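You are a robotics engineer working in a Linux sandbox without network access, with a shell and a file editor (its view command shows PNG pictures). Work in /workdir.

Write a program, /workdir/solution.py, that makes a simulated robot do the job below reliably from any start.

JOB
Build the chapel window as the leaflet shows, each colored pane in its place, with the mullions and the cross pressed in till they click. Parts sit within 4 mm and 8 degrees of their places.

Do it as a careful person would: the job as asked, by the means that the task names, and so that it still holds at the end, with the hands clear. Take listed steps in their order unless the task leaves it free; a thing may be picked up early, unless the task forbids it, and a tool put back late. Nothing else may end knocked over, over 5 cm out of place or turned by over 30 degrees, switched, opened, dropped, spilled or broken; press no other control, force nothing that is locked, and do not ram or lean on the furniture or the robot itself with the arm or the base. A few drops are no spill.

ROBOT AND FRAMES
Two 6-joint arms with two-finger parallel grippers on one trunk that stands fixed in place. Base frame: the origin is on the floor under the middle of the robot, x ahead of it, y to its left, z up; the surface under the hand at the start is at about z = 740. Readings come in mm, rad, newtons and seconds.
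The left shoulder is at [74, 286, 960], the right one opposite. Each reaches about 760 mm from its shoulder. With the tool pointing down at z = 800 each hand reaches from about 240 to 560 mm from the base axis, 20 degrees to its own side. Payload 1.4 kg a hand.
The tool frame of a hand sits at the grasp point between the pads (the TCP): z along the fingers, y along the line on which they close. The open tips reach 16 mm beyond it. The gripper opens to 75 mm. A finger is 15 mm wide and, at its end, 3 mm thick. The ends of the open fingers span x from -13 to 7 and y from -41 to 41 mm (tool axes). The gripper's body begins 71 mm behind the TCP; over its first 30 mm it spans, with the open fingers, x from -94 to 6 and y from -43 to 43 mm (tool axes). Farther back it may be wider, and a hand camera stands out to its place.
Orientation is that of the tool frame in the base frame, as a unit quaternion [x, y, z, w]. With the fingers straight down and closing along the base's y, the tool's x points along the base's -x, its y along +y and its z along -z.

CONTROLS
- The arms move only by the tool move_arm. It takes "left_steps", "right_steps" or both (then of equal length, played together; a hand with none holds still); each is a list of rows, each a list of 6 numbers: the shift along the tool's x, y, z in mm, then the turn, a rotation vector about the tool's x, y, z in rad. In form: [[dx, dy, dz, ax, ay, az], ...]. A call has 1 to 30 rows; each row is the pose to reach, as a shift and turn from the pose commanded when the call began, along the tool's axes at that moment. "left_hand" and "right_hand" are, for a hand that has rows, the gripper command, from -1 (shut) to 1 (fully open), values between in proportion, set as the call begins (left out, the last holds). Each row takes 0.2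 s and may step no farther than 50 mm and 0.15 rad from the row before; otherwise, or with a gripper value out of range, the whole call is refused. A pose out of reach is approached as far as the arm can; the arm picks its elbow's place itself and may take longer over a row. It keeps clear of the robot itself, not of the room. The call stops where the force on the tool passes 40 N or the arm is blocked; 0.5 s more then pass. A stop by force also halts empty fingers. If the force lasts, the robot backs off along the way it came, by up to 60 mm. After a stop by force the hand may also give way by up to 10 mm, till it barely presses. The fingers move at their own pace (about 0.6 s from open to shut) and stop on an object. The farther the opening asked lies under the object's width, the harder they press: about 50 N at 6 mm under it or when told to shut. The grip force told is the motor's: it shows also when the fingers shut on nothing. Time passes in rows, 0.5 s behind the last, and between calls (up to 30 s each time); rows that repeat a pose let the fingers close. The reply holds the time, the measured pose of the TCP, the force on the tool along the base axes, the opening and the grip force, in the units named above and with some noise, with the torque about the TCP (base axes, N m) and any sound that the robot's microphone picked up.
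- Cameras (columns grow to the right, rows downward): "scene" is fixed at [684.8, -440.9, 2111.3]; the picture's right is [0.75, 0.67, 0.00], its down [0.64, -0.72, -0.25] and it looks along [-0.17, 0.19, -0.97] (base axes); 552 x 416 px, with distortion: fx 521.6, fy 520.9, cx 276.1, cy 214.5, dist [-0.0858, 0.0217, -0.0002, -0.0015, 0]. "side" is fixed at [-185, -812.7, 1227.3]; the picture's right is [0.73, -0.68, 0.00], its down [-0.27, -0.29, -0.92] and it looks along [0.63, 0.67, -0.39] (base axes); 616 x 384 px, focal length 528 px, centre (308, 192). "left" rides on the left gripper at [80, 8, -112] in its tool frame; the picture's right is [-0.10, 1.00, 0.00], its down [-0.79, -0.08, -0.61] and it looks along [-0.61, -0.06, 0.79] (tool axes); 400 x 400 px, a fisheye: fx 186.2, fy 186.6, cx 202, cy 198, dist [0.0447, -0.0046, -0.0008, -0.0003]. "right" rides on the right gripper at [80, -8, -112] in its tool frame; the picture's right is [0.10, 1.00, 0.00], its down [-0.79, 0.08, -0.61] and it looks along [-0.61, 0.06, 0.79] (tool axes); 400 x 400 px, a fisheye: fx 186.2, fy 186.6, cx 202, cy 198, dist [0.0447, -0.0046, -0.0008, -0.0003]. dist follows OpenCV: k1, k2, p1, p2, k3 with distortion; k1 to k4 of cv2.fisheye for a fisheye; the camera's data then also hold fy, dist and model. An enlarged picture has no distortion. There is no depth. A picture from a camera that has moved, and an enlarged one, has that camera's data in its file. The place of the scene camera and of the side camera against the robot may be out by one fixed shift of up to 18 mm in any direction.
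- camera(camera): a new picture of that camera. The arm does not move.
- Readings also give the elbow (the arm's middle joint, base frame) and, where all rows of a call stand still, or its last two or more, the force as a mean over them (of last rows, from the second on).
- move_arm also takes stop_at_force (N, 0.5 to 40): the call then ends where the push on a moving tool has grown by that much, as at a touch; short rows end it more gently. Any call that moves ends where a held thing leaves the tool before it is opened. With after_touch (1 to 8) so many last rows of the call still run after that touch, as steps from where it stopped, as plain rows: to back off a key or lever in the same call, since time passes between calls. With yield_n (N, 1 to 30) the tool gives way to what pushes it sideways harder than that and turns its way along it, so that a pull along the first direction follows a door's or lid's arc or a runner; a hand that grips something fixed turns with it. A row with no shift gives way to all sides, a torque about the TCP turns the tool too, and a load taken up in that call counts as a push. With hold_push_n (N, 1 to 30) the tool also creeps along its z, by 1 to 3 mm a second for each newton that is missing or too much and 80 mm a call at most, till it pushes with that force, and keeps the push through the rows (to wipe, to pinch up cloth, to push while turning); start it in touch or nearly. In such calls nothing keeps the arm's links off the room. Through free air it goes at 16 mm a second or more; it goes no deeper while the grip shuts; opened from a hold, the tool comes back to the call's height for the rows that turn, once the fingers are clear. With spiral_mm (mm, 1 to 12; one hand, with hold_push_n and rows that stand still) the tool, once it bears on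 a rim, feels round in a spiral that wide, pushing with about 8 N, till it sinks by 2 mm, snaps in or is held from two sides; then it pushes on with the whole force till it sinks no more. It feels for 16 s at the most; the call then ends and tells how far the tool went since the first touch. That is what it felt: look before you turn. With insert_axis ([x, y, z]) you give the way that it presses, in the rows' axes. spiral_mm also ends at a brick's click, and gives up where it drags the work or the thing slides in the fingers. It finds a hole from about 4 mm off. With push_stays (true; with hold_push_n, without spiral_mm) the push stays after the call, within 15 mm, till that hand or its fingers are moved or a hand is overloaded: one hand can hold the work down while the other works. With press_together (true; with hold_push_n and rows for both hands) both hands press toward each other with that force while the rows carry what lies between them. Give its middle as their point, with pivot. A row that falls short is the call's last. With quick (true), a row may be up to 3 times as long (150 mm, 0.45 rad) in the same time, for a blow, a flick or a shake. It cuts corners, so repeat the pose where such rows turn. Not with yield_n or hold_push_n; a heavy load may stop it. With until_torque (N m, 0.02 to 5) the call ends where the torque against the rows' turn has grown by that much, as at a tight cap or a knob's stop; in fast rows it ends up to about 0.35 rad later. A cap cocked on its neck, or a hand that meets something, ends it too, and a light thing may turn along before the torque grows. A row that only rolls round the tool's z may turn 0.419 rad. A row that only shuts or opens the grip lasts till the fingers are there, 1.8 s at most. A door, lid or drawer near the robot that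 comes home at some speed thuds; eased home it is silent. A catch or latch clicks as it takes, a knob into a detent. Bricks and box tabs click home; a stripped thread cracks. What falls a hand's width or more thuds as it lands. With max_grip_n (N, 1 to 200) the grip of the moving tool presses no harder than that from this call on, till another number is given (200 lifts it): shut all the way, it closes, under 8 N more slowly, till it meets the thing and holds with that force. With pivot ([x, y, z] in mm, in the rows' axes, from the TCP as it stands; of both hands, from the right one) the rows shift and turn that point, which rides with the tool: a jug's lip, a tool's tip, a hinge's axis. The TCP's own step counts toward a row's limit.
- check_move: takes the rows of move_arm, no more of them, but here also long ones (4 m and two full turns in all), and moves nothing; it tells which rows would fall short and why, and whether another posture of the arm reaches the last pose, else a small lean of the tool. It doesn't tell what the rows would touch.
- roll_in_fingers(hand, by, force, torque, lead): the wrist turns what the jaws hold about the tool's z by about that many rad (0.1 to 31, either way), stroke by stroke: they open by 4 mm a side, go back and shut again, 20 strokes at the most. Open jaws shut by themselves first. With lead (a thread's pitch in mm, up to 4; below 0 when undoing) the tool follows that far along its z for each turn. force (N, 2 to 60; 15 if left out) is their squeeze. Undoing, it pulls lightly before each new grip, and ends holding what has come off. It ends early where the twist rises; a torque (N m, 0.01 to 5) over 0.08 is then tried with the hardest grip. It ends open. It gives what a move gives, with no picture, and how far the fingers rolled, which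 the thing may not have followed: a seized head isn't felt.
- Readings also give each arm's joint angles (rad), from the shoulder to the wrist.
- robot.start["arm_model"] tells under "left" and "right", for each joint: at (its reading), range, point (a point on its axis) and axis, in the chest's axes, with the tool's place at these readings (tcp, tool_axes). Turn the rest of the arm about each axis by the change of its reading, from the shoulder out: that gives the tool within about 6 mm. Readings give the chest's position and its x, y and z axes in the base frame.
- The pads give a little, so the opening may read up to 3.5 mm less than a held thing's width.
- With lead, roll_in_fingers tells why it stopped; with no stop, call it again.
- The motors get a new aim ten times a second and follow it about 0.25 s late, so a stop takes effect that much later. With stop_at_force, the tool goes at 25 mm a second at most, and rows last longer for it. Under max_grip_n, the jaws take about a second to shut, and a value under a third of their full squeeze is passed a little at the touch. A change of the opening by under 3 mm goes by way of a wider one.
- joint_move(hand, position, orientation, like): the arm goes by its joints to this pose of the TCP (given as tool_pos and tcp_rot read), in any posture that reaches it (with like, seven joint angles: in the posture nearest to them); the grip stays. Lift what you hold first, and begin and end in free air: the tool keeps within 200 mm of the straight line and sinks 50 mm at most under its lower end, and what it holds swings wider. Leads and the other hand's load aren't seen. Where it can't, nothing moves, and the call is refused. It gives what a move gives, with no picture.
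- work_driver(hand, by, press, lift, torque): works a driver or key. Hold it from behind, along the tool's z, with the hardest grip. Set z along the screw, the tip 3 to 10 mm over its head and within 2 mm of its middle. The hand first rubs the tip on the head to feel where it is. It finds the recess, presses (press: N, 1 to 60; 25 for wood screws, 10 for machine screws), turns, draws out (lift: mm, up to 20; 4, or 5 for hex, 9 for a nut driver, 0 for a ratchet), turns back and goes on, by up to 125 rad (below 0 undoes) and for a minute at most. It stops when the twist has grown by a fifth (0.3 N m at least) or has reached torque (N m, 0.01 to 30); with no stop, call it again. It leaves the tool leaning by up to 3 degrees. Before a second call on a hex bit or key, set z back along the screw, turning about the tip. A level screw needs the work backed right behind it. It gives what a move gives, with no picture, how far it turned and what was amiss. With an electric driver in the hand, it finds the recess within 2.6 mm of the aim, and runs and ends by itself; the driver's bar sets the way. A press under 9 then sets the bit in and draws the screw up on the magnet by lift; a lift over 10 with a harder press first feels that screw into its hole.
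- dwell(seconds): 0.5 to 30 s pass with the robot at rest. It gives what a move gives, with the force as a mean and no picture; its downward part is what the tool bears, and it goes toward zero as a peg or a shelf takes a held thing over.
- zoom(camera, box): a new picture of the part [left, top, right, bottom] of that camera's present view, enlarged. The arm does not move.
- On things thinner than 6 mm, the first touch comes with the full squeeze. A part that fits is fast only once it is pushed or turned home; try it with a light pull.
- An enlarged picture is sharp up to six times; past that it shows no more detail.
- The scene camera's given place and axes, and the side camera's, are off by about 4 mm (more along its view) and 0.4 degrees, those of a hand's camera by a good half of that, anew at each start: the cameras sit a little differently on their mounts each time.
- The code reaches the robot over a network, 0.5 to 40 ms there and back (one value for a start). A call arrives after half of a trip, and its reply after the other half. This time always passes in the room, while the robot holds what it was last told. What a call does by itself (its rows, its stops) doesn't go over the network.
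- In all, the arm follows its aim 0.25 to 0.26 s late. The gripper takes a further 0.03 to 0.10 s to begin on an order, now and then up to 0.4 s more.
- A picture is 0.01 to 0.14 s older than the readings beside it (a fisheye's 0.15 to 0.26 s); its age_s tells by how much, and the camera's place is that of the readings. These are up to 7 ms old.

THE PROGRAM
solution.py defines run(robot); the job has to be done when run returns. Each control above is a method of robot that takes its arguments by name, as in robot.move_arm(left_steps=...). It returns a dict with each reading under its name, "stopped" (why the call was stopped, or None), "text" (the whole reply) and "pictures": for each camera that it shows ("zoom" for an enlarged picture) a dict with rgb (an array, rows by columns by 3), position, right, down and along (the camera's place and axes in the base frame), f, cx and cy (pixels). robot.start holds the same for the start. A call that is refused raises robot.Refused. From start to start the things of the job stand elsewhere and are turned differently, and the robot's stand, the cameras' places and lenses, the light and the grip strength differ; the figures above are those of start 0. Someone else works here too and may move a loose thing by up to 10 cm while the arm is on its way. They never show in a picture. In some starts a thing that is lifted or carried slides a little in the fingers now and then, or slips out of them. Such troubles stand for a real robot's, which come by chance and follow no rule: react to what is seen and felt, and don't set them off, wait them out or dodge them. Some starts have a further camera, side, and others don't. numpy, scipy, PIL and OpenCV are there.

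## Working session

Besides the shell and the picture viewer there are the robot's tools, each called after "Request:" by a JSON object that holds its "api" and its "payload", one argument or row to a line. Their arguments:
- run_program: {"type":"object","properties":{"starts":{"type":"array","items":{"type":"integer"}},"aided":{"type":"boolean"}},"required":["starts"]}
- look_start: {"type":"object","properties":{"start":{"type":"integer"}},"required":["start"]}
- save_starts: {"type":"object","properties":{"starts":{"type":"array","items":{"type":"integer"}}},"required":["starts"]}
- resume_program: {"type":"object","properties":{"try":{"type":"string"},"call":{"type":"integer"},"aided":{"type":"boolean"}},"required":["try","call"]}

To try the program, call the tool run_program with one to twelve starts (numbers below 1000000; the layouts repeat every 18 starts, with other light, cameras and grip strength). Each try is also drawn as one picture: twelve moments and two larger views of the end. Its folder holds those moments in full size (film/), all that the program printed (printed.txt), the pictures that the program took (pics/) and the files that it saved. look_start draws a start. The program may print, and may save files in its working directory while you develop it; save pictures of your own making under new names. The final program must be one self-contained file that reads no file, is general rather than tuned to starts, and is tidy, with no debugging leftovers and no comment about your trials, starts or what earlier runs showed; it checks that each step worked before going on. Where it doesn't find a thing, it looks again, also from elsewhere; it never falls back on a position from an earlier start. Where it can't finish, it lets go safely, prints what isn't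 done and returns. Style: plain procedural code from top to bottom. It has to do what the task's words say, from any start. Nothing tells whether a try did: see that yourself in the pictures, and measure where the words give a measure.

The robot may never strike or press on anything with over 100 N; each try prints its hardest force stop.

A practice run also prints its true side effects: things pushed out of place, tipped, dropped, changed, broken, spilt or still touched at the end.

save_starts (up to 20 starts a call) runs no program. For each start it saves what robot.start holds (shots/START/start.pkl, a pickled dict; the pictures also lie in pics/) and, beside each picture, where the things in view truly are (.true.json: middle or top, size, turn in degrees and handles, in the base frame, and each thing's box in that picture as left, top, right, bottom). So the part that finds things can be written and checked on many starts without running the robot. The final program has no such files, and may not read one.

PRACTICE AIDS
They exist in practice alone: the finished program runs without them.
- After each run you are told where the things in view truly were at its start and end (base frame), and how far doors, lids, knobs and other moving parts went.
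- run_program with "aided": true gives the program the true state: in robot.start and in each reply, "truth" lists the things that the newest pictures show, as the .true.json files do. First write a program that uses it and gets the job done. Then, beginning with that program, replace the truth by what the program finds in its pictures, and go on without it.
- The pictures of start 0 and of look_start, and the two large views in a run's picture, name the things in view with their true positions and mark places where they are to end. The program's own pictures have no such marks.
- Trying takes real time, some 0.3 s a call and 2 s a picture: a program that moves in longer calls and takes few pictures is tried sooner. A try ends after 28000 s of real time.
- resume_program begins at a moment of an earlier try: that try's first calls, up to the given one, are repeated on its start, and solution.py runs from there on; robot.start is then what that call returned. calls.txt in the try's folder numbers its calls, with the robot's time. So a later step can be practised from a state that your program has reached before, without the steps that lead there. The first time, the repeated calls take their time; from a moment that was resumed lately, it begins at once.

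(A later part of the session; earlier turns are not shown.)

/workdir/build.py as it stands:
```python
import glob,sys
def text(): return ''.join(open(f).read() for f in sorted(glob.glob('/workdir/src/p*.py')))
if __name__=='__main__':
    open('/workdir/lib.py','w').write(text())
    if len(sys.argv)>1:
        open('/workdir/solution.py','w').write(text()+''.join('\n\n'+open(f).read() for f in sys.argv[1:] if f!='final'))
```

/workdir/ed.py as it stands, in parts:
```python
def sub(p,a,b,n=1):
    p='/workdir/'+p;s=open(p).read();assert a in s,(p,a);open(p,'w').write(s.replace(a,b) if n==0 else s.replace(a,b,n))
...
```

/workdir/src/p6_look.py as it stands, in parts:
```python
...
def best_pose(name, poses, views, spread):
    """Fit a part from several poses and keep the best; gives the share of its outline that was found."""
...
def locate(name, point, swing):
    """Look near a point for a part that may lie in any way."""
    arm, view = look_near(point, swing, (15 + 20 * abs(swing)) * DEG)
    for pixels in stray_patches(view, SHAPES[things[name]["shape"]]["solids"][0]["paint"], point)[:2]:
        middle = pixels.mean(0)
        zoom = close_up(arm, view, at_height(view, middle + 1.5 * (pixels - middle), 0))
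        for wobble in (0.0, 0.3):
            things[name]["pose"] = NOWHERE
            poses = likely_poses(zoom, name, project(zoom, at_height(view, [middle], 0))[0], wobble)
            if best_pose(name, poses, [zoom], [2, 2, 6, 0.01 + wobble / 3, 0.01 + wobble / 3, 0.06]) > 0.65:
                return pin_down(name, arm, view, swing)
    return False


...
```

```bash
cd /workdir && cat src/p7_job.py; cat drop.py; cat lg2.sh
```

```text
# ---------------------------------------------------------------- handling a part

def top_of(name):
    return apply(things[name]["pose"], [(0, 0, SHAPES[things[name]["shape"]]["points"][:, 2].max())])[0]


def inspect(arm, name):
    """Look at a part that stands ahead of the hand."""
    view, base = picture(arm), things[name]["base"]
    if not sight(arm, base, [view]):
        raise Trouble(f"the {base} is not where it was", base)
    if base != name and not refit(name, [view], things[name]["pose"] @ shift(z=8), [(0.8, 0.6, 0.1, 0.02, 0.01, 0.02)]):
        raise Trouble(f"{name} is not in the {base}", name)


def check_grip(arm, views):
    """See how the held part sits in the fingers: it may have slid or swung between the pads."""
    spreads = [(1, 0.6, 1, 0.008, 0.007, 0.008), (5, 0.6, 6, 0.008, 0.01, 0.008), (10, 0.6, 12, 0.008, 0.25, 0.008)]
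    if arm.opening < arm.width / 2:
        raise Trouble(f"{arm.held} has left the hand")
    seen = refit(arm.held, views, arm.tool @ shift(z=5), spreads)
    arm.grip = inverse(arm.tool) @ things[arm.held]["pose"]
    return seen


def grab(move):
    """Shut the fingers on a part."""
    arm, name, width = move.arm, move.name, move.grip[1]

    def goal(rise=0.0):
        return shift(z=rise) @ things[name]["pose"] @ move.grasp

    belief.tried.append((name, arm.hand, move.grip))
    above = outline_of(name)[:, 2].max() - apply(goal(), [(6, 0, 16)])[0, 2] + 18
    travel(arm, joints_for(arm.hand, goal(above)), gape(width))
    inspect(arm, name)
    settle(arm, goal(above - 5), TIPS, 2.0, 0.03)
    slide(arm, goal(4))
    sight(arm, things[name]["base"], [picture(arm)])
    settle(arm, goal(), TIPS, 0.8, 0.015)
    set_fingers(arm, 0)
    if not max(0.8, width - 4.5) < arm.opening < width + 3:
        set_fingers(arm, gape(width))
        raise Trouble(f"the fingers did not close on {name}", name)
    miss = step_between(goal(), arm.tool)
    arm.held, arm.width, things[name]["base"] = name, arm.opening, arm.hand
    arm.grip = inverse(move.grasp @ from_step(miss * [1, 0, 1, 0, 1, 0]))
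    for place in STEPS:
        place.part = None if place.part == name else place.part


def catches_due():
    return sum(place.catch for place in STEPS if place.part)


def press_home(arm, catches):
    """Push straight down, harder each time, till so many catches have been heard to take; then ease off."""
    for push in (3.0, 4.5, 6.0):
        drive(arm, [joints_for(arm.hand, shift(z=-1.5) @ arm.tool)], push)
        if belief.latched >= catches:
            break
    if push > 3:
        drive(arm, [arm.joints], 3.0)


def press_on_top(arm, name):
    """Press a part home with the shut finger tips."""
    set_fingers(arm, 0)
    corners = np.array([(6, 0, 15.6), (-7.4, 0, 15.6)])
    tip = corners[apply(arm.tool, corners)[:, 2].argmin()]
    goal = shift(*top_of(name) - apply(arm.tool, [tip])[0]) @ arm.tool
    for _ in range(3):
        slide(arm, shift(z=6) @ goal)
        settle(arm, shift(z=4) @ goal, tip, 1.0, 0.05)
        slide(arm, goal)
        press_home(arm, catches_due())
        if belief.latched >= catches_due():
            break
    lift(arm, 25)


def let_go(arm, place):
    """Open the fingers, draw back, and check that the part sits in its place."""
    name, arm.held = arm.held, None
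    things[name].update(base="plinth", pose=place_pose(place))
    place.part = name
    set_fingers(arm, arm.width + 10)
    lift(arm, 50)
    if not is_seated(arm, name):
        things[name]["pose"], place.part = place_pose(place, place.entry), None
        raise Trouble(f"{name} does not sit in its place", name)


def is_seated(arm, name):
    """Look at a part that was just let go: from where the hand is, and then from other sides."""
    for swing in (None, 0.0, 0.7, -0.7):
        arm, view = (arm, picture(arm)) if swing is None else look_over(middle_of(name), 230, swing, 30 * DEG)
        if not sight(arm, "plinth", [view]):
            continue
        seat, views = things[name]["pose"], [view, close_up(arm, view, outline_of(name))]
        seen = refit(name, views, seat, [(1, 1, 1.5, 0.02, 0.02, 0.02), (2, 2, 6, 0.05, 0.05, 0.03)], 0.5)
        off = abs(outline_of(name) - apply(seat, SHAPES[things[name]["shape"]]["points"]))
        if not seen or off.max() > 3.5 or kind_of(name) in ("pane", "mullion"):
            things[name]["pose"] = seat
        if seen and off.max() < {"cross": 6, "mullion": 12}.get(kind_of(name), 3.5):
            return True
    return False


def best_twist(arm, place):
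    """The turn, among those that leave the held part as it is, with which it goes to a place best."""
    turns = SYMMETRIES[kind_of(arm.held)]
    costs = working_costs(arm, place_pose(place, place.release + 2) @ turns @ inverse(arm.grip), arm.width + 10, 0.2)
    if not np.isfinite(costs.min()):
        raise Trouble(f"{arm.held} can't be put there as it is held")
    return turns[costs.argmin()]


def leave(arm, spot):
    """Lower the held part till it is felt to touch the table, and leave it there."""
    name, pose = arm.held, spot.pose @ best_twist(arm, spot)
    belief.worked_at = spot.pose[:3, 3]
    travel(arm, joints_for(arm.hand, shift(z=28) @ pose @ inverse(arm.grip)))
    view = picture(arm)
    check_grip(arm, [view, close_up(arm, view, outline_of(name))])
    sight_racks(arm, view, spot.pose[:3, 3])
    slide(arm, shift(z=14) @ pose @ inverse(arm.grip))
    settle(arm, shift(z=11) @ pose @ inverse(arm.grip), TIPS, 2.0, 0.012)
    for drop in (8, 7, 7, 7):
        height = middle_of(name)[2]
        dip(arm, middle_of(name), drop, 0.8)
        if height - middle_of(name)[2] < drop - 3:
            break
    arm.held, things[name]["base"] = None, name
    set_down(name, shift(*(things[name]["pose"] - pose)[:2, 3]) @ pose)
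    doubt(name, [4, 4, 0, 0, 0, 0.04])
    set_fingers(arm, arm.width + 10)
    lift(arm, 50)


def put(arm, place):
    """Take the held part to its place in the window, guided by the hand's camera, and leave it there."""
    name, twist = arm.held, best_twist(arm, place)
    foot, dropped = apply(inverse(twist), [(0, 0, 0)]), place.release > place.entry

    def goal(rise):
        return place_pose(place, rise) @ twist @ inverse(arm.grip)

    def foot_now():
        return apply(things[name]["pose"], foot)[0]

    def height():
        return foot_now()[2] - place_pose(place)[2, 3]

    def look():
        view = picture(arm)
        mouth = apply(place_pose(place, place.entry), circle(place.span, 0, corners=8))
        views = [view, close_up(arm, view, np.vstack([mouth, foot_now()]))]
        if not check_grip(arm, views):
            raise Trouble(f"{name} is not seen in the hand")
        if not sight(arm, "plinth", views):
            raise Trouble("the plinth is not where it was", "plinth")
        if place.on == "gable":
            refit("gable", views, things["gable"]["pose"], [(1.2, 0.6, 0.3, 0.01, 0.002, 0.005)])

    def line_up(aside):
        slide(arm, goal(place.entry + 9))
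        for count in range(5):
            lean = shoulder_lean(arm, foot_now())
            across = lean * (6.5 if dropped else 8.5) + aside * unit((foot_now() - (arm.tool @ arm.mount)[:3, 3])[:2])
            was_there = settle(arm, shift(*across) @ goal(place.entry + 6), apply(arm.grip, foot)[0], 0.7, 0.012, lean)
            if count and was_there:
                break
            look()

    def enter():
        low = max(place.release, place.entry - 7)
        for push, slack in ((0.0, 2.2), (0.0, 3.3), (0.3, 3.3)) if dropped else ((0.8, 2.2), (2.0, 2.2)):
            dip(arm, foot_now(), height() - low, push)
            if height() < low + slack:
                return True
        return False

    belief.worked_at = place_pose(place)[:3, 3]
    asides = (-40, 40) if name == "gable" and abs(arm.grip[1, 1]) > 0.7 else (0,)
    hovers = joints_for(arm.hand, goal(place.entry + 25) @ shift(y=np.array(asides)))
    travel(arm, hovers[leeway(hovers).argmax()])
    look()
    for aside in (0.0, 0.0, 1.4, -1.4):
        line_up(aside)
        if enter():
            break
    else:
        raise Trouble(f"{name} does not go in")
    if place.catch and not place.release:
        slide(arm, goal(0))
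        press_home(arm, catches_due() + 1)
    let_go(arm, place)
    if place.catch and place.release:
        press_on_top(arm, name)


def carry_out(move):
    """Pick a part up and take it to the window, or to a spot on the table."""
    grab(move)
    slide(move.arm, shift(z=45) @ move.arm.tool)
    check_grip(move.arm, [picture(move.arm)])
    (put if move.place.on else leave)(move.arm, move.place)


# ---------------------------------------------------------------- the job

MULLION_TOP = PLINTH_TOP - SOCKET_DEPTH + MULLION_LENGTH
WINDOW = SOCKETS[0][1]
STEPS = [
    *(make_place("light", shift(x, y, PLINTH_TOP - RECESS_DEPTH), "plinth", RECESS_DEPTH, span=25) for x, y in RECESSES),
    *(make_place("mullion", shift(x, y, PLINTH_TOP - SOCKET_DEPTH), "plinth", SOCKET_DEPTH, span=25, catch=True)
      for x, y in SOCKETS),
    *(make_place(paint + " pane", shift(x, WINDOW, z), "plinth", MULLION_TOP - z, MULLION_TOP - z + 0.5, span=42)
      for z, paints in zip(PLINTH_TOP + PANE_HEIGHT * np.arange(3), PANE_ROWS) for x, paint in zip((-64, 0, 64), paints)),
    make_place("gable", shift(0, WINDOW, MULLION_TOP - GABLE_DEPTH), "plinth", GABLE_DEPTH, GABLE_DEPTH + 1.5, span=110),
    make_place("cross", shift(z=GABLE_TOP - BOSS_DEPTH), "gable", BOSS_DEPTH, 5.0, span=22, catch=True),
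]
MULLION_STEPS, GABLE_STEP = STEPS[2:6], STEPS[-2]
MOST_STEPS, MOST_FAILURES = 120, 10


def loose_parts(shape_name):
    placed = [place.part for place in STEPS]
    return [name for name, thing in things.items() if thing["shape"] == shape_name and name not in placed]


def next_move(place):
    """The next move towards filling a place: straight there, by way of the table, or to make room."""
    names = loose_parts(place.shape)
    move = cheapest(direct_move(name, place) for name in names)
    if move.cost > 1.8:
        move = cheapest([move, move_by_table(names, place)])
    for name in names:
        if not np.isfinite(move.cost):
            points = [things[name]["pose"][:3, 3], place_pose(place)[:3, 3]]
            others = list(in_the_way(name, place, [other for other in loose_parts("mullion") if other != name]))
            move = move_by_table(others, MULLION_STEPS[-1], points) if others else move
    if not np.isfinite(move.cost):
        raise Trouble(f"no hand can take a {place.shape} to its place", names[0])
    return move


def set_aside(arm):
    """Leave the held part on the table, upright if that can be done."""
    spots = free_spots(arm.held, True)
    poses = np.array([spot.pose for spot in spots]).reshape(-1, 1, 4, 4) @ SYMMETRIES[kind_of(arm.held)]
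    costs = (working_costs(arm, poses @ inverse(arm.grip), gape(arm.width)) + 4 * (1 - poses[..., 2, 2])).min(1)
    if not np.isfinite(costs).any():
        raise Trouble(f"there is no spot for {arm.held}")
    leave(arm, spots[costs.argmin()])


def loosest_mullion():
    """The place whose mullion stands farthest from true; those that were pressed again already count less."""
    places, offs = [place for place in MULLION_STEPS if place.part], []
    arm, view = look_over(np.mean([top_of(place.part) for place in places], 0) - [0, 0, 50], 260, slant=35 * DEG)
    if not sight(arm, "plinth", [view]):
        raise Trouble("the plinth is not where it was", "plinth")
    for place in places:
        seat = things[place.part]["pose"] = place_pose(place)
        top = top_of(place.part)
        refit(place.part, [close_up(arm, view, [top - [0, 0, 25]]), view], seat @ shift(z=8),
              [(0.3, 0.3, 1, 0.006, 0.006, 0.01), (0.3, 0.3, 1, 0.04, 0.04, 0.02)])
        offs.append(top_of(place.part) - top)
    scores = [min(length(off), 3) - length((top_of(place.part) - belief.worked_at)[:2]) / 100
              - 2 * belief.reseated.count(place.part) for place, off in zip(places, offs)]
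    return places[np.argmax(scores)]


def press_cross():
    """Come down on the cross once more with the shut finger tips, wherever the gable stands."""
    poses, costs = grasps_for(0, 0, 0, 0, 0, 0, 0)
    tools = shift(*top_of("gable") + [0, 0, 6]) @ turn(Z, np.arange(0, 360, 30) * DEG)[:, None] @ poses
    arm, costs = min(((arm, working_costs(arm, tools, 0) + costs) for arm in arms.values()), key=lambda way: way[1].min())
    if np.isfinite(costs.min()):
        travel(arm, joints_for(arm.hand, shift(z=25) @ tools.reshape(-1, 4, 4)[costs.argmin()]), 20)
        inspect(arm, "gable")
        press_on_top(arm, "gable")


def secure():
    """A catch has let go or never took: press the cross again, or the likeliest mullion, with the gable off."""
    if len(belief.reseated) > 14:
        raise Trouble("a catch is open")
    if STEPS[-1].part and len(belief.reseated) % 6 == 0:
        things["gable"]["shape"] = GABLE_STEP.shape = "crown"
        things.pop("cross", None)
        belief.reseated.append("cross")
        press_cross()
        return
    if GABLE_STEP.part:
        move = move_by_table(["gable"], GABLE_STEP)
        if not np.isfinite(move.cost):
            raise Trouble("no hand can take the gable off")
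        carry_out(move)
        return
    place, catches = loosest_mullion(), belief.latched + 1
    belief.reseated.append(place.part)
    move = direct_move(place.part, place, widths=[18])
    move = move if move.cost < 2.5 else direct_move(place.part, place)
    if np.isfinite(move.cost):
        grab(move)
        slide(move.arm, place_pose(place) @ inverse(move.arm.grip))
        press_home(move.arm, catches)
        let_go(move.arm, place)


def recover(trouble):
    """Take the hands out of the work, and note what has to be looked for."""
    if trouble.missing and trouble.missing not in belief.lost:
        belief.lost.append(trouble.missing)
    for arm in arms.values():
        if arm.held:
            set_fingers(arm, 0)
        if arm.held and arm.opening < arm.width / 2:
            name, arm.held = arm.held, None
            belief.lost.insert(0, name)
            things[name]["base"] = name
            move_things([name], shift(z=min(0, TABLE + RACK_FLOOR - outline_of(name)[:, 2].min())))
        for place in MULLION_STEPS:
            if arm.held and length((things[arm.held]["pose"] - place_pose(place))[:3, 3]) < 4:
                let_go(arm, place)
        if clearance(arm.hand, arm.joints, arm.opening, load_of(arm)) < 15:
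            lift(arm, 40)


def take_step(failures):
    """Do the next thing that the job needs; False when there is none left."""
    place = next((place for place in STEPS if not place.part), None)
    carrier = next((arm for arm in arms.values() if arm.held), None)
    if "plinth" not in things:
        survey()
    elif belief.lost:
        (search_rack if belief.lost[0] in RACKS else search_part)(belief.lost[0])
        belief.lost.pop(0)
    elif loose_parts("tinted pane"):
        name_panes()
    elif carrier and things[carrier.held]["shape"] == place.shape and failures % 3:
        put(carrier, place)
    elif carrier:
        set_aside(carrier)
    elif belief.latched < catches_due():
        secure()
    elif place:
        belief.reseated.clear()
        carry_out(next_move(place))
    else:
        return False
    return True


def finish(robot):
    """Set down what is still held, take the hands away, and tell what is not done."""
    for arm in arms.values():
        try:
            if arm.held:
                set_aside(arm)
            travel(arm, PARKED)
        except (Trouble, robot.Refused) as error:
            print("The", arm.hand, "hand could not get clear:", error)
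    left = [place.shape for place in STEPS if not place.part]
    if left:
        print("Not in place:", ", ".join(left))
    if belief.latched < catches_due():
        print("Not all catches have clicked home.")


def run(robot):
    wake(robot)
    trouble, failures, done = None, 0, 0
    for _ in range(MOST_STEPS):
        try:
            if trouble:
                recover(trouble)
            trouble = None
            if not take_step(failures):
                break
        except (Trouble, robot.Refused) as error:
            trouble, failures = error if isinstance(error, Trouble) else Trouble(str(error)), failures + 1
        filled = sum(bool(place.part) for place in STEPS)
        if filled > done:
            done, failures = filled, 0
        if failures > MOST_FAILURES:
            break
    if trouble:
        print("Given up:", trouble)
    finish(robot)
DEV.inject=False;DEV.target=None
_drive2=drive
def drive(arm,path,*a,**k):
    if DEV.inject and arm.held and getattr(DEV,'place',None) and len(path)>6:
        DEV.inject=False;n=max(1,int(len(path)*DEV.rng.uniform(0.0,0.75)))
        _drive2(arm,path[:n],*a,**k);say('DROP',arm.held,middle_of(arm.held).round())
        set_fingers(arm,arm.width+12);raise Trouble('injected drop')
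    return _drive2(arm,path,*a,**k)
_loose=loose_parts
def loose_parts(s):
    r=_loose(s);return [DEV.target] if DEV.target in r and not DEV.wide else r
DEV.wide=False
_way=in_the_way
_let=leave
def leave(arm,place):
    n=arm.held;_let(arm,place)
    if any(place is p for p in STEPS): place.part=n
_put=put
def put(arm,place): (_put if place.on else leave)(arm,place)
def truth_near(name):
    key=kind_of(name) if kind_of(name)!='pane' else things[name]['shape']
    T=[t for t in DEV.robot.camera(camera='scene').get('truth') or [] if key in t['name']]
    return ' | '.join('%s z%.0f-%.0f y%.0f t%d'%(np.round(t['centre']).astype(int).tolist(),*t['foot_top_z'],t['yaw'],t['tilt']) for t in T)
wrap('search_part',None,lambda r,n:say('FOUND',n,middle_of(n).round(),things[n]['pose'][2,:3],'%.0f'%(heading(things[n]['pose'])/DEG),'TRUTH',truth_near(n)))
wrap('still_there',None,lambda r,n:say('still there',n,r))
def recover_quiet(t):
    say('TROUBLE',t,'| missing',t.missing)
    if 'inject' in str(t): DEV.robot.dwell(seconds=1)
    snapshot('%04d'%DEV.calls)
def _run(robot):
    wake(robot);survey();say('lost',belief.lost)
    while belief.lost: take_step(0)
    name_panes();DEV.rng=np.random.default_rng(int(things['plinth']['pose'][0,3]))
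    real=list(STEPS);STEPS[:]=[]
    panes=list(DEV.rng.permutation([n for n in things if n.startswith('pane ') and n!='pane rack']))
    jobs=[('light 1',real[0]),(str(panes[0]),None),('mullion 1',real[2]),('cross',None),(str(panes[1]),None),('mullion 4',real[5]),('gable',None),(str(panes[2]),None),('mullion 2',real[3])]
    for name,place in jobs:
        if time.time()-DEV.t0>3000: break
        DEV.target=name;DEV.inject=True
        if place is None:
            spots=free_spots(name,False);spots.sort(key=lambda s:length(s.pose[:2,3]-things['plinth']['pose'][:2,3]+[100,0]))
            place=next((s for s in spots[:40] if direct_move(name,s).cost<2),spots[0])
        STEPS.append(place);trouble=None;failures=0;say('JOB',name,things[name]['shape'])
        for _ in range(9):
            try:
                if trouble: recover(trouble)
                trouble=None
                if place.part or failures>3: break
                take_step(failures)
            except (Trouble,robot.Refused) as e:
                trouble=e if isinstance(e,Trouble) else Trouble(str(e));failures+=1
        say('RESULT',name,bool(place.part),truth_near(name))
        if not place.part:
            STEPS.pop();belief.lost.clear()
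            for arm in arms.values():
                if arm.held:
                    try: set_aside(arm)
                    except Trouble: set_fingers(arm,75);things[arm.held].update(base=arm.held,pose=NOWHERE);arm.held=None
        belief.latched=catches_due()
#!/bin/bash
for s in "$@"; do echo "--- $s"; ./lg.sh $s | sed -E 's/ cost .*//; s/ -> plinth//; s/===== //; s/PUT .* latched/L/; s/ [a-z]+ pane//; s/ mullion (left|right)/ \1/; s/ light (left|right)/ \1/; s/ tilt /\//' | awk '{printf "%s%s", $0, (/ L -?[0-9]|TROUBLE|END/?"\n":" ; ")}' | sed -E 's/\[([0-9]+) [0-9]+s\] +/[\1] /g' | cut -c1-330; done
```

```bash
cd /workdir && python3 - <<'E'
from ed import *
sub('src/p6_look.py','''            if best_pose(name, poses, [zoom], [2, 2, 6, 0.01 + wobble / 3, 0.01 + wobble / 3, 0.06]) > 0.65:
''','''            if best_pose(name, poses, [zoom], [2, 2, 6, 0.01 + wobble / 3, 0.01 + wobble / 3, 0.06]) > enough:
''')
sub('src/p6_look.py','for wobble in (0.0, 0.3):','for wobble, enough in ((0.0, 0.6), (0.3, 0.65)):')
E
cat ed.py; python3 build.py hooks.py && python3 -c "import solution" && python3 -m pyflakes solution.py 2>&1 | head
```

```text
def sub(p,a,b,n=1):
    p='/workdir/'+p;s=open(p).read();assert a in s,(p,a);open(p,'w').write(s.replace(a,b) if n==0 else s.replace(a,b,n))
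def between(p,a,b,new):
    p='/workdir/'+p;s=open(p).read();i=s.index(a);j=s.index(b,i) if b else len(s);open(p,'w').write(s[:i]+new+s[j:])
python3.13: No module named pyflakes
```

Request:
{"api": "run_program", "payload": {
  "starts": [48,50,40,43,37,47,49,51],
  "aided": true
}}

```text
start 48: the program ran to its end; ended at 1537 s after 724 calls; force stops 0; side effects: none; picture: runs/032_start48/film.png
truly, at the start (base frame, mm): window plinth middle [497.0, 96.0, 752.0], turned -93.0 degrees; flameless tea light middle [452.0, 547.0, 758.0], turned -36.0 degrees; flameless tea light middle [269.0, 125.0, 758.0], turned -177.0 degrees; green pane middle [448.0, -325.0, 766.0], turned -77.0 degrees; red pane middle [346.0, -194.0, 766.0], turned -77.0 degrees; green pane middle [499.0, -236.0, 766.0], turned -77.0 degrees; blue pane middle [380.0, -340.0, 766.0], turned -77.0 degrees; yellow pane middle [483.0, -163.0, 766.0], turned -77.0 degrees; blue pane middle [414.0, -179.0, 766.0], turned -77.0 degrees; purple pane middle [516.0, -309.0, 766.0], turned -77.0 degrees; white pane middle [431.0, -252.0, 766.0], turned -77.0 degrees; purple pane middle [363.0, -267.0, 766.0], turned -77.0 degrees; window gable middle [386.0, 25.0, 775.0], turned -95.0 degrees; grooved mullion middle [563.0, 452.0, 820.0], turned -89.0 degrees; grooved mullion middle [563.0, 396.0, 820.0], turned -89.0 degrees; grooved mullion middle [564.0, 340.0, 820.0], turned -89.0 degrees
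truly, at the end (base frame, mm): window plinth middle [497.0, 97.0, 752.0], turned -93.0 degrees; flameless tea light middle [524.0, 45.0, 776.0], turned -67.0 degrees; flameless tea light middle [529.0, 145.0, 776.0], turned -129.0 degrees; green pane middle [465.0, 34.0, 784.0], turned -94.0 degrees; red pane middle [469.0, 99.0, 784.0], turned -93.0 degrees; green pane middle [472.0, 162.0, 784.0], turned 87.0 degrees; blue pane middle [465.0, 35.0, 824.0], turned -94.0 degrees; yellow pane middle [469.0, 98.0, 824.0], turned 86.0 degrees; blue pane middle [473.0, 163.0, 824.0], turned 87.0 degrees; purple pane middle [472.0, 163.0, 864.0], turned 86.0 degrees; white pane middle [469.0, 98.0, 864.0], turned 87.0 degrees; purple pane middle [465.0, 35.0, 864.0], turned -93.0 degrees; window gable middle [469.0, 98.0, 921.0], turned -94.0 degrees; grooved mullion middle [463.0, 3.0, 823.0], turned -93.0 degrees; grooved mullion middle [467.0, 66.0, 823.0], turned -93.0 degrees; grooved mullion middle [471.0, 130.0, 823.0], turned -93.0 degrees

start 50: the program ran to its end; ended at 1628 s after 864 calls; force stops 0; side effects: none; picture: runs/032_start50/film.png
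truly, at the start (base frame, mm): window plinth middle [463.0, -16.0, 752.0], turned 99.0 degrees; flameless tea light middle [300.0, 85.0, 758.0], turned 170.0 degrees; flameless tea light middle [567.0, 275.0, 758.0], turned 22.0 degrees; green pane middle [471.0, -430.0, 766.0], turned -77.0 degrees; red pane middle [369.0, -299.0, 766.0], turned -77.0 degrees; green pane middle [522.0, -341.0, 766.0], turned -77.0 degrees; blue pane middle [403.0, -446.0, 766.0], turned -77.0 degrees; yellow pane middle [505.0, -268.0, 766.0], turned -77.0 degrees; blue pane middle [437.0, -284.0, 766.0], turned -77.0 degrees; purple pane middle [539.0, -414.0, 766.0], turned -77.0 degrees; white pane middle [454.0, -357.0, 766.0], turned -77.0 degrees; purple pane middle [386.0, -373.0, 766.0], turned -77.0 degrees; window gable middle [279.0, -129.0, 775.0], turned 78.0 degrees; grooved mullion middle [487.0, 348.0, 820.0], turned -88.0 degrees; grooved mullion middle [488.0, 292.0, 820.0], turned -88.0 degrees; grooved mullion middle [490.0, 236.0, 820.0], turned -88.0 degrees
truly, at the end (base frame, mm): window plinth middle [463.0, -17.0, 752.0], turned 100.0 degrees; flameless tea light middle [441.0, -71.0, 776.0], turned 50.0 degrees; flameless tea light middle [425.0, 28.0, 776.0], turned 122.0 degrees; green pane middle [502.0, -75.0, 784.0], turned -79.0 degrees; red pane middle [491.0, -12.0, 784.0], turned -80.0 degrees; green pane middle [480.0, 52.0, 784.0], turned -80.0 degrees; blue pane middle [480.0, 52.0, 824.0], turned -80.0 degrees; yellow pane middle [491.0, -11.0, 824.0], turned -80.0 degrees; blue pane middle [502.0, -75.0, 824.0], turned -80.0 degrees; purple pane middle [502.0, -75.0, 864.0], turned -80.0 degrees; white pane middle [491.0, -12.0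, 864.0], turned -80.0 degrees; purple pane middle [480.0, 52.0, 864.0], turned -80.0 degrees; window gable middle [491.0, -12.0, 921.0], turned 100.0 degrees; grooved mullion middle [474.0, 83.0, 823.0], turned -80.0 degrees; grooved mullion middle [485.0, 20.0, 823.0], turned -80.0 degrees; grooved mullion middle [497.0, -43.0, 823.0], turned -80.0 degrees

start 40: the program ran to its end; ended at 1153 s after 601 calls; force stops 0; side effects: none; picture: runs/032_start40/film.png
truly, at the start (base frame, mm): window plinth middle [478.0, -26.0, 752.0], turned -91.0 degrees; flameless tea light middle [441.0, 302.0, 758.0], turned 136.0 degrees; flameless tea light middle [455.0, 159.0, 758.0], turned 121.0 degrees; green pane middle [363.0, -372.0, 766.0], turned -97.0 degrees; red pane middle [312.0, -215.0, 766.0], turned -97.0 degrees; green pane middle [442.0, -306.0, 766.0], turned -97.0 degrees; blue pane middle [294.0, -364.0, 766.0], turned -97.0 degrees; yellow pane middle [451.0, -231.0, 766.0], turned -97.0 degrees; blue pane middle [381.0, -223.0, 766.0], turned -97.0 degrees; purple pane middle [433.0, -380.0, 766.0], turned -97.0 degrees; white pane middle [372.0, -298.0, 766.0], turned -97.0 degrees; purple pane middle [303.0, -289.0, 766.0], turned -97.0 degrees; window gable middle [266.0, -7.0, 775.0], turned 87.0 degrees; grooved mullion middle [538.0, 365.0, 820.0], turned -86.0 degrees; grooved mullion middle [542.0, 309.0, 820.0], turned -86.0 degrees; grooved mullion middle [546.0, 253.0, 820.0], turned -86.0 degrees
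truly, at the end (base frame, mm): window plinth middle [477.0, -26.0, 752.0], turned -91.0 degrees; flameless tea light middle [506.0, -76.0, 776.0], turned 105.0 degrees; flameless tea light middle [508.0, 24.0, 776.0], turned 50.0 degrees; green pane middle [451.0, 38.0, 784.0], turned -91.0 degrees; red pane middle [449.0, -25.0, 784.0], turned -92.0 degrees; green pane middle [448.0, -90.0, 784.0], turned -92.0 degrees; blue pane middle [448.0, -89.0, 824.0], turned 89.0 degrees; yellow pane middle [449.0, -26.0, 824.0], turned -91.0 degrees; blue pane middle [451.0, 38.0, 824.0], turned -92.0 degrees; purple pane middle [451.0, 39.0, 864.0], turned -91.0 degrees; white pane middle [449.0, -24.0, 864.0], turned -92.0 degrees; purple pane middle [447.0, -89.0, 864.0], turned -91.0 degrees; window gable middle [450.0, -25.0, 921.0], turned 89.0 degrees; grooved mullion middle [447.0, -121.0, 823.0], turned -91.0 degrees; grooved mullion middle [450.0, 7.0, 823.0], turned -92.0 degrees; grooved mullion middle [452.0, 71.0, 823.0], turned -91.0 degrees

start 43: the program ran to its end; ended at 1313 s after 668 calls; force stops 0; side effects: none; picture: runs/032_start43/film.png
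truly, at the start (base frame, mm): window plinth middle [388.0, -7.0, 752.0], turned -95.0 degrees; flameless tea light middle [281.0, 317.0, 758.0], turned 64.0 degrees; flameless tea light middle [548.0, 62.0, 758.0], turned 148.0 degrees; green pane middle [363.0, -426.0, 766.0], turned -111.0 degrees; red pane middle [352.0, -261.0, 766.0], turned -111.0 degrees; green pane middle [455.0, -382.0, 766.0], turned -111.0 degrees; blue pane middle [297.0, -401.0, 766.0], turned -111.0 degrees; yellow pane middle [483.0, -312.0, 766.0], turned -111.0 degrees; blue pane middle [417.0, -287.0, 766.0], turned -111.0 degrees; purple pane middle [428.0, -452.0, 766.0], turned -111.0 degrees; white pane middle [390.0, -357.0, 766.0], turned -111.0 degrees; purple pane middle [325.0, -331.0, 766.0], turned -111.0 degrees; window gable middle [220.0, 3.0, 775.0], turned 103.0 degrees; grooved mullion middle [460.0, 394.0, 820.0], turned -91.0 degrees; grooved mullion middle [460.0, 338.0, 820.0], turned -91.0 degrees; grooved mullion middle [459.0, 282.0, 820.0], turned -91.0 degrees
truly, at the end (base frame, mm): window plinth middle [387.0, -8.0, 752.0], turned -95.0 degrees; flameless tea light middle [421.0, 40.0, 776.0], turned -29.0 degrees; flameless tea light middle [413.0, -59.0, 776.0], turned 154.0 degrees; green pane middle [365.0, 59.0, 784.0], turned -95.0 degrees; red pane middle [359.0, -6.0, 784.0], turned -95.0 degrees; green pane middle [354.0, -68.0, 784.0], turned -95.0 degrees; blue pane middle [353.0, -70.0, 824.0], turned 85.0 degrees; purple pane middle [364.0, 59.0, 864.0], turned -95.0 degrees; purple pane middle [354.0, -70.0, 864.0], turned -95.0 degrees; window gable middle [360.0, -5.0, 921.0], turned 85.0 degrees; grooved mullion middle [351.0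, -101.0, 823.0], turned -95.0 degrees; grooved mullion middle [356.0, -37.0, 823.0], turned -95.0 degrees; grooved mullion middle [362.0, 27.0, 823.0], turned -95.0 degrees; grooved mullion middle [368.0, 91.0, 823.0], turned -95.0 degrees; gold cross middle [360.0, -5.0, 977.0], turned -95.0 degrees

start 37: the program ran to its end; ended at 1212 s after 562 calls; force stops 0; side effects: none; picture: runs/032_start37/film.png
truly, at the start (base frame, mm): window plinth middle [486.0, -16.0, 752.0], turned 54.0 degrees; flameless tea light middle [381.0, 280.0, 758.0], turned 28.0 degrees; flameless tea light middle [393.0, 401.0, 758.0], turned -97.0 degrees; green pane middle [428.0, -399.0, 766.0], turned -96.0 degrees; red pane middle [374.0, -242.0, 766.0], turned -96.0 degrees; green pane middle [505.0, -332.0, 766.0], turned -96.0 degrees; blue pane middle [358.0, -392.0, 766.0], turned -96.0 degrees; yellow pane middle [513.0, -257.0, 766.0], turned -96.0 degrees; blue pane middle [443.0, -250.0, 766.0], turned -96.0 degrees; purple pane middle [497.0, -406.0, 766.0], turned -96.0 degrees; white pane middle [435.0, -324.0, 766.0], turned -96.0 degrees; purple pane middle [366.0, -317.0, 766.0], turned -96.0 degrees; window gable middle [309.0, -8.0, 775.0], turned 83.0 degrees; grooved mullion middle [539.0, 341.0, 820.0], turned -67.0 degrees; grooved mullion middle [562.0, 290.0, 820.0], turned -67.0 degrees; grooved mullion middle [584.0, 238.0, 820.0], turned -67.0 degrees
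truly, at the end (base frame, mm): window plinth middle [485.0, -20.0, 752.0], turned 53.0 degrees; flameless tea light middle [491.0, 38.0, 776.0], turned -38.0 degrees; flameless tea light middle [431.0, -41.0, 776.0], turned -165.0 degrees; green pane middle [468.0, -88.0, 784.0], turned -127.0 degrees; red pane middle [506.0, -38.0, 792.0], turned 138.0 degrees; green pane middle [505.0, -331.0, 766.0], turned -96.0 degrees; blue pane middle [358.0, -392.0, 766.0], turned -96.0 degrees; yellow pane middle [513.0, -257.0, 766.0], turned -96.0 degrees; blue pane middle [443.0, -250.0, 766.0], turned -96.0 degrees; purple pane middle [498.0, -406.0, 766.0], turned -96.0 degrees; white pane middle [436.0, -324.0, 766.0], turned -96.0 degrees; purple pane middle [366.0, -317.0, 766.0], turned -96.0 degrees; window gable middle [309.0, -8.0, 775.0], turned 83.0 degrees; grooved mullion middle [526.0, -11.0, 823.0], turned -127.0 degrees; grooved mullion middle [488.0, -62.0, 823.0], turned -127.0 degrees; grooved mullion middle [449.0, -113.0, 823.0], turned -127.0 degrees
Given up: no hand can take a red pane to its place
Not in place: red pane, green pane, blue pane, yellow pane, blue pane, purple pane, white pane, purple pane, gable, cross

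start 47: the program ran to its end; ended at 1613 s after 884 calls; force stops 0; side effects: none; picture: runs/032_start47/film.png
truly, at the start (base frame, mm): window plinth middle [403.0, -83.0, 752.0], turned 95.0 degrees; flameless tea light middle [333.0, 219.0, 758.0], turned -120.0 degrees; flameless tea light middle [504.0, 356.0, 758.0], turned -174.0 degrees; green pane middle [463.0, -478.0, 766.0], turned -66.0 degrees; red pane middle [337.0, -371.0, 766.0], turned -66.0 degrees; green pane middle [496.0, -381.0, 766.0], turned -66.0 degrees; blue pane middle [399.0, -507.0, 766.0], turned -66.0 degrees; yellow pane middle [465.0, -313.0, 766.0], turned -66.0 degrees; blue pane middle [401.0, -342.0, 766.0], turned -66.0 degrees; purple pane middle [527.0, -449.0, 766.0], turned -66.0 degrees; white pane middle [432.0, -410.0, 766.0], turned -66.0 degrees; purple pane middle [368.0, -439.0, 766.0], turned -66.0 degrees; window gable middle [272.0, -69.0, 775.0], turned 101.0 degrees; grooved mullion middle [531.0, 201.0, 820.0], turned -69.0 degrees; grooved mullion middle [551.0, 149.0, 820.0], turned -69.0 degrees; grooved mullion middle [571.0, 97.0, 820.0], turned -69.0 degrees
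truly, at the end (base frame, mm): window plinth middle [407.0, -82.0, 752.0], turned 94.0 degrees; flameless tea light middle [373.0, -34.0, 776.0], turned -25.0 degrees; flameless tea light middle [380.0, -133.0, 776.0], turned 121.0 degrees; green pane middle [432.0, -16.0, 784.0], turned -87.0 degrees; red pane middle [435.0, -79.0, 784.0], turned -87.0 degrees; green pane middle [439.0, -145.0, 784.0], turned -87.0 degrees; blue pane middle [431.0, -16.0, 824.0], turned -87.0 degrees; yellow pane middle [435.0, -78.0, 824.0], turned -87.0 degrees; blue pane middle [439.0, -145.0, 824.0], turned -86.0 degrees; purple pane middle [527.0, -449.0, 766.0], turned -66.0 degrees; white pane middle [432.0, -410.0, 766.0], turned -66.0 degrees; purple pane middle [438.0, -145.0, 864.0], turned -84.0 degrees; window gable middle [272.0, -69.0, 775.0], turned 101.0 degrees; grooved mullion middle [433.0, -47.0, 823.0], turned -87.0 degrees; grooved mullion middle [437.0, -110.0, 823.0], turned -88.0 degrees; grooved mullion middle [429.0, 15.0, 823.0], turned -87.0 degrees
Given up: a catch is open
Not in place: white pane, purple pane, gable, cross
Not all catches have clicked home.

start 49: the program ran to its end; ended at 1219 s after 617 calls; force stops 0; side effects: none; picture: runs/032_start49/film.png
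truly, at the start (base frame, mm): window plinth middle [445.0, -85.0, 752.0], turned -97.0 degrees; flameless tea light middle [306.0, 355.0, 758.0], turned 176.0 degrees; flameless tea light middle [534.0, 132.0, 758.0], turned 175.0 degrees; green pane middle [334.0, -485.0, 766.0], turned -115.0 degrees; red pane middle [335.0, -319.0, 766.0], turned -115.0 degrees; green pane middle [430.0, -447.0, 766.0], turned -115.0 degrees; blue pane middle [271.0, -455.0, 766.0], turned -115.0 degrees; yellow pane middle [461.0, -379.0, 766.0], turned -115.0 degrees; blue pane middle [398.0, -349.0, 766.0], turned -115.0 degrees; purple pane middle [398.0, -514.0, 766.0], turned -115.0 degrees; white pane middle [366.0, -417.0, 766.0], turned -115.0 degrees; purple pane middle [303.0, -387.0, 766.0], turned -115.0 degrees; window gable middle [263.0, -104.0, 775.0], turned 51.0 degrees; grooved mullion middle [423.0, 277.0, 820.0], turned -79.0 degrees; grooved mullion middle [433.0, 222.0, 820.0], turned -79.0 degrees; grooved mullion middle [444.0, 167.0, 820.0], turned -79.0 degrees
truly, at the end (base frame, mm): window plinth middle [443.0, -84.0, 752.0], turned -97.0 degrees; flameless tea light middle [478.0, -38.0, 776.0], turned 82.0 degrees; flameless tea light middle [467.0, -138.0, 776.0], turned -140.0 degrees; green pane middle [424.0, -17.0, 784.0], turned -97.0 degrees; red pane middle [415.0, -80.0, 784.0], turned -97.0 degrees; green pane middle [408.0, -145.0, 784.0], turned -98.0 degrees; blue pane middle [408.0, -144.0, 824.0], turned 83.0 degrees; yellow pane middle [416.0, -80.0, 824.0], turned -97.0 degrees; blue pane middle [423.0, -17.0, 824.0], turned -97.0 degrees; purple pane middle [423.0, -18.0, 864.0], turned -97.0 degrees; white pane middle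 [415.0, -81.0, 864.0], turned -98.0 degrees; purple pane middle [407.0, -144.0, 864.0], turned -97.0 degrees; window gable middle [416.0, -81.0, 921.0], turned 83.0 degrees; grooved mullion middle [404.0, -176.0, 823.0], turned -97.0 degrees; grooved mullion middle [412.0, -112.0, 823.0], turned -97.0 degrees; grooved mullion middle [420.0, -49.0, 823.0], turned -97.0 degrees

start 51: the program ran to its end; ended at 3100 s after 1396 calls; force stops 0; side effects: none; picture: runs/032_start51/film.png
truly, at the start (base frame, mm): window plinth middle [468.0, 40.0, 752.0], turned 1.0 degrees; flameless tea light middle [386.0, 164.0, 758.0], turned -77.0 degrees; flameless tea light middle [451.0, 304.0, 758.0], turned -77.0 degrees; green pane middle [377.0, -414.0, 766.0], turned -89.0 degrees; red pane middle [305.0, -265.0, 766.0], turned -89.0 degrees; green pane middle [446.0, -338.0, 766.0], turned -89.0 degrees; blue pane middle [307.0, -415.0, 766.0], turned -89.0 degrees; yellow pane middle [445.0, -263.0, 766.0], turned -89.0 degrees; blue pane middle [375.0, -264.0, 766.0], turned -89.0 degrees; purple pane middle [447.0, -413.0, 766.0], turned -89.0 degrees; white pane middle [376.0, -339.0, 766.0], turned -89.0 degrees; purple pane middle [306.0, -340.0, 766.0], turned -89.0 degrees; window gable middle [278.0, -88.0, 775.0], turned 82.0 degrees; grooved mullion middle [591.0, 331.0, 820.0], turned -108.0 degrees; grooved mullion middle [574.0, 278.0, 820.0], turned -108.0 degrees; grooved mullion middle [556.0, 225.0, 820.0], turned -108.0 degrees
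truly, at the end (base frame, mm): window plinth middle [465.0, 41.0, 752.0], turned 0.0 degrees; flameless tea light middle [515.0, 71.0, 776.0], turned -117.0 degrees; flameless tea light middle [415.0, 72.0, 776.0], turned 105.0 degrees; green pane middle [401.0, 13.0, 784.0], turned 0.0 degrees; red pane middle [465.0, 13.0, 784.0], turned 180.0 degrees; green pane middle [529.0, 13.0, 784.0], turned 0.0 degrees; blue pane middle [529.0, 14.0, 824.0], turned 0.0 degrees; yellow pane middle [466.0, 13.0, 824.0], turned 0.0 degrees; blue pane middle [402.0, 13.0, 824.0], turned 0.0 degrees; purple pane middle [403.0, 13.0, 864.0], turned 0.0 degrees; white pane middle [466.0, 13.0, 864.0], turned 0.0 degrees; purple pane middle [529.0, 14.0, 864.0], turned 0.0 degrees; window gable middle [474.0, 14.0, 926.0], turned 180.0 degrees; grooved mullion middle [561.0, 13.0, 823.0], turned -180.0 degrees; grooved mullion middle [497.0, 13.0, 823.0], turned 180.0 degrees; grooved mullion middle [434.0, 13.0, 823.0], turned 179.0 degrees
Given up: a catch is open
Not in place: crown
Not all catches have clicked home.
```

```bash
cd /workdir && ./lg2.sh 032_start37 | cut -c1-300; cat lg.sh
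```

```text
--- 032_start37
[34] light 1 left 38/24 ; [62] L 0
[62] light 2 left 38/24 ; [101] L 0
[101] mullion 2 left 16/40 ; [139] !! snap ; [143] L 1
[143] mullion 3 left 16/40 ; [178] !! snap ; [182] L 2
[182] mullion 4 left 16/40 ; [217] !! snap ; [221] L 3
[221] mullion 1 left 16/48 ; [250] !! snap ; [254] L 4
[254] pane 4 right 56/48 ; [286] L 4
[287] pane 9 right 5/32 ; [338] 9 False ; [338] TROUBLE pane 9 does not sit in its place | 9 [(None, 24.9), (None, 14.0)]
[349] pane 9 left 56/48 ; [356] !! pop ; [360] !! snap ; [368] !! pop ; [369] !! pop ; [369] TROUBLE the fingers did not close 9 | missing pane 9 [(None, 70.3), (None, 14.0)]
[421] mullion 2 right 18/24 ; [432] !! snap ; [445] mullion 3 right 18/32 ; [454] !! snap ; [459] TROUBLE no hand can take a to its place | missing pane 9 [(None, 70.3), (None, 27.0)]
[475] TROUBLE no hand can take a to its place | missing pane 9 [(None, 70.3), (None, 27.0)]
[487] TROUBLE no hand can take a to its place | missing pane 9 [(None, 70.3), (None, 27.0)]
[499] TROUBLE no hand can take a to its place | missing pane 9 [(None, 70.3), (None, 27.0)]
[511] TROUBLE no hand can take a to its place | missing pane 9 [(None, 70.3), (None, 27.0)]
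[523] TROUBLE no hand can take a to its place | missing pane 9 [(None, 70.3), (None, 27.0)]
[535] TROUBLE no hand can take a to its place | missing pane 9 [(None, 70.3), (None, 27.0)]
[547] TROUBLE no hand can take a to its place | missing pane 9 [(None, 70.3), (None, 27.0)]
[562] END latched 4 filled 7 t 1212.4
#!/bin/bash
# lg.sh run [from_call to_call] : short log
f=runs/$1/dev.txt
if [ -z "$2" ]; then grep -E "=====|PUT|TROUBLE|!!|END|Error|seated.*False|confirm.*False" $f | sed -E 's/ move_arm//; s/ None$//; s/; the commanded pose is now the measured one//' | cut -c1-130
else awk -v a=$2 -v b=$3 '{n=substr($1,2)+0; if(n>=a&&n<=b)print}' $f | grep -v "   truth" | cut -c1-${4:-170}; fi
```

```bash
cd /workdir && ./lg2.sh 032_start47 | cut -c1-300
```

```text
--- 032_start47
[34] light 1 left 38/24 ; [77] L 0
[77] light 2 left 38/24 ; [103] L 0
[103] mullion 1 right 16/56 ; [137] !! snap ; [142] L 1
[142] mullion 3 left 18/40 ; [175] !! snap ; [179] L 2
[179] mullion 4 left 16/32 ; [208] !! snap ; [212] L 3
[212] mullion 2 left 16/40 ; [248] !! snap ; [252] L 4
[252] pane 2 right 56/24 ; [294] L 4
[294] pane 9 right 56/24 ; [320] L 4
[320] pane 4 right 56/32 ; [350] L 4
[350] pane 6 right 56/24 ; [382] L 4
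[382] pane 3 right 56/24 ; [408] L 4
[408] pane 7 right 56/32 ; [436] L 4
[436] pane 8 right 56/24 ; [466] !! pop, pop ; [469] L 2
[476] mullion 1 right 18/24 ; [486] !! snap ; [487] !! pop, pop ; [502] mullion 3 right 18/32 ; [510] !! snap, pop ; [526] mullion 4 left 18/32 ; [537] !! snap ; [553] mullion 1 right 18/24 ; [560] !! pop, snap ; [561] !! pop, pop ; [562] !! snap ; [576] mullion 3 right 18/32 ; [587] !! pop, snap ; 
[845] TROUBLE a catch is open | missing None [(None, 27.0), (None, 24.8)]
[849] TROUBLE a catch is open | missing None [(None, 27.0), (None, 24.8)]
[853] TROUBLE a catch is open | missing None [(None, 27.0), (None, 24.8)]
[857] TROUBLE a catch is open | missing None [(None, 27.0), (None, 24.8)]
[861] TROUBLE a catch is open | missing None [(None, 27.0), (None, 24.8)]
[865] TROUBLE a catch is open | missing None [(None, 27.0), (None, 24.8)]
[869] TROUBLE a catch is open | missing None [(None, 27.0), (None, 24.8)]
[873] TROUBLE a catch is open | missing None [(None, 27.0), (None, 24.8)]
[877] TROUBLE a catch is open | missing None [(None, 27.0), (None, 24.8)]
[884] END latched 2 filled 13 t 1613.2
```

```bash
cd /workdir && ./lg2.sh 032_start51 | cut -c1-260 | tail -32
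```

```text
--- 032_start51
[36] light 1 left 38/24 ; [66] L 0
[66] light 2 left 38/24 ; [94] L 0
[94] mullion 1 left 16/24 ; [118] !! snap ; [122] L 1
[122] mullion 2 left 16/32 ; [148] !! snap ; [152] L 2
[152] mullion 3 left 16/48 ; [177] !! snap ; [181] L 3
[181] mullion 4 left 16/64 ; [206] !! snap ; [210] L 4
[210] pane 4 right 56/32 ; [246] !! thud ; [249] L 4
[250] pane 9 right 5/32 ; [274] !! thud ; [283] L 4
[284] pane 2 right 5/48 ; [330] L 4
[330] pane 6 right 56/32 ; [362] L 4
[362] pane 3 right 56/40 ; [404] L 4
[405] pane 7 right 5/40 ; [440] L 4
[440] pane 1 right 56/32 ; [477] L 4
[477] pane 5 right 56/48 ; [511] L 4
[512] pane 8 right 5/40 ; [560] L 4
[560] gable gable left 30/40 ; [596] L 4
[596] cross cross -> gable left 10/48 ; [666] TROUBLE cross does not go in | missing None [('cross', 8.9), (None, 14.1)]
[713] !! pop, pop, pop ; [723] !! snap, snap ; [741] L 3
[749] !! pop, pop ; [750] !! snap ; [764] !! pop ; [767] gable crown -> [284.  -9.] left 26/56 ; [803] L 1
[810] mullion 1 left 18/24 ; [825] !! snap ; [837] mullion 2 left 18/24 ; [853] !! snap ; [865] mullion 3 left 16/56 ; [878] !! snap ; [889] mullion 4 left 16/64 ; [900] !! snap ; [904] gable crown right 26/56 ; [909] TROUBLE the gable is not where it was | mi
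[1025] TROUBLE gable was not found | missing gable [(None, 24.8), (None, 40.0)]
[1094] gable crown right 26/56 ; [1108] TROUBLE the fingers did not close on gable | missing gable [(None, 24.8), (None, 40.4)]
[1125] gable crown right 26/56 ; [1142] TROUBLE the fingers did not close on gable | missing gable [(None, 24.8), (None, 40.3)]
[1159] gable crown right 26/56 ; [1172] TROUBLE the fingers did not close on gable | missing gable [(None, 24.8), (None, 40.2)]
[1189] gable crown left 26/64 ; [1226] !! pop, pop ; [1243] seated gable False ; [1243] TROUBLE gable does not sit in its place | missing gable [(None, 35.2), (None, 40.2)]
[1256] TROUBLE the gable is not where it was | missing gable [(None, 19.8), (None, 40.2)]
[1310] TROUBLE the gable is not where it was | missing gable [(None, 19.8), (None, 40.2)]
[1364] TROUBLE the gable is not where it was | missing gable [(None, 19.8), (None, 40.2)]
[1389] TROUBLE a catch is open | missing None [(None, 19.8), (None, 40.2)]
[1396] END latched 3 filled 16 t 3100.3
```

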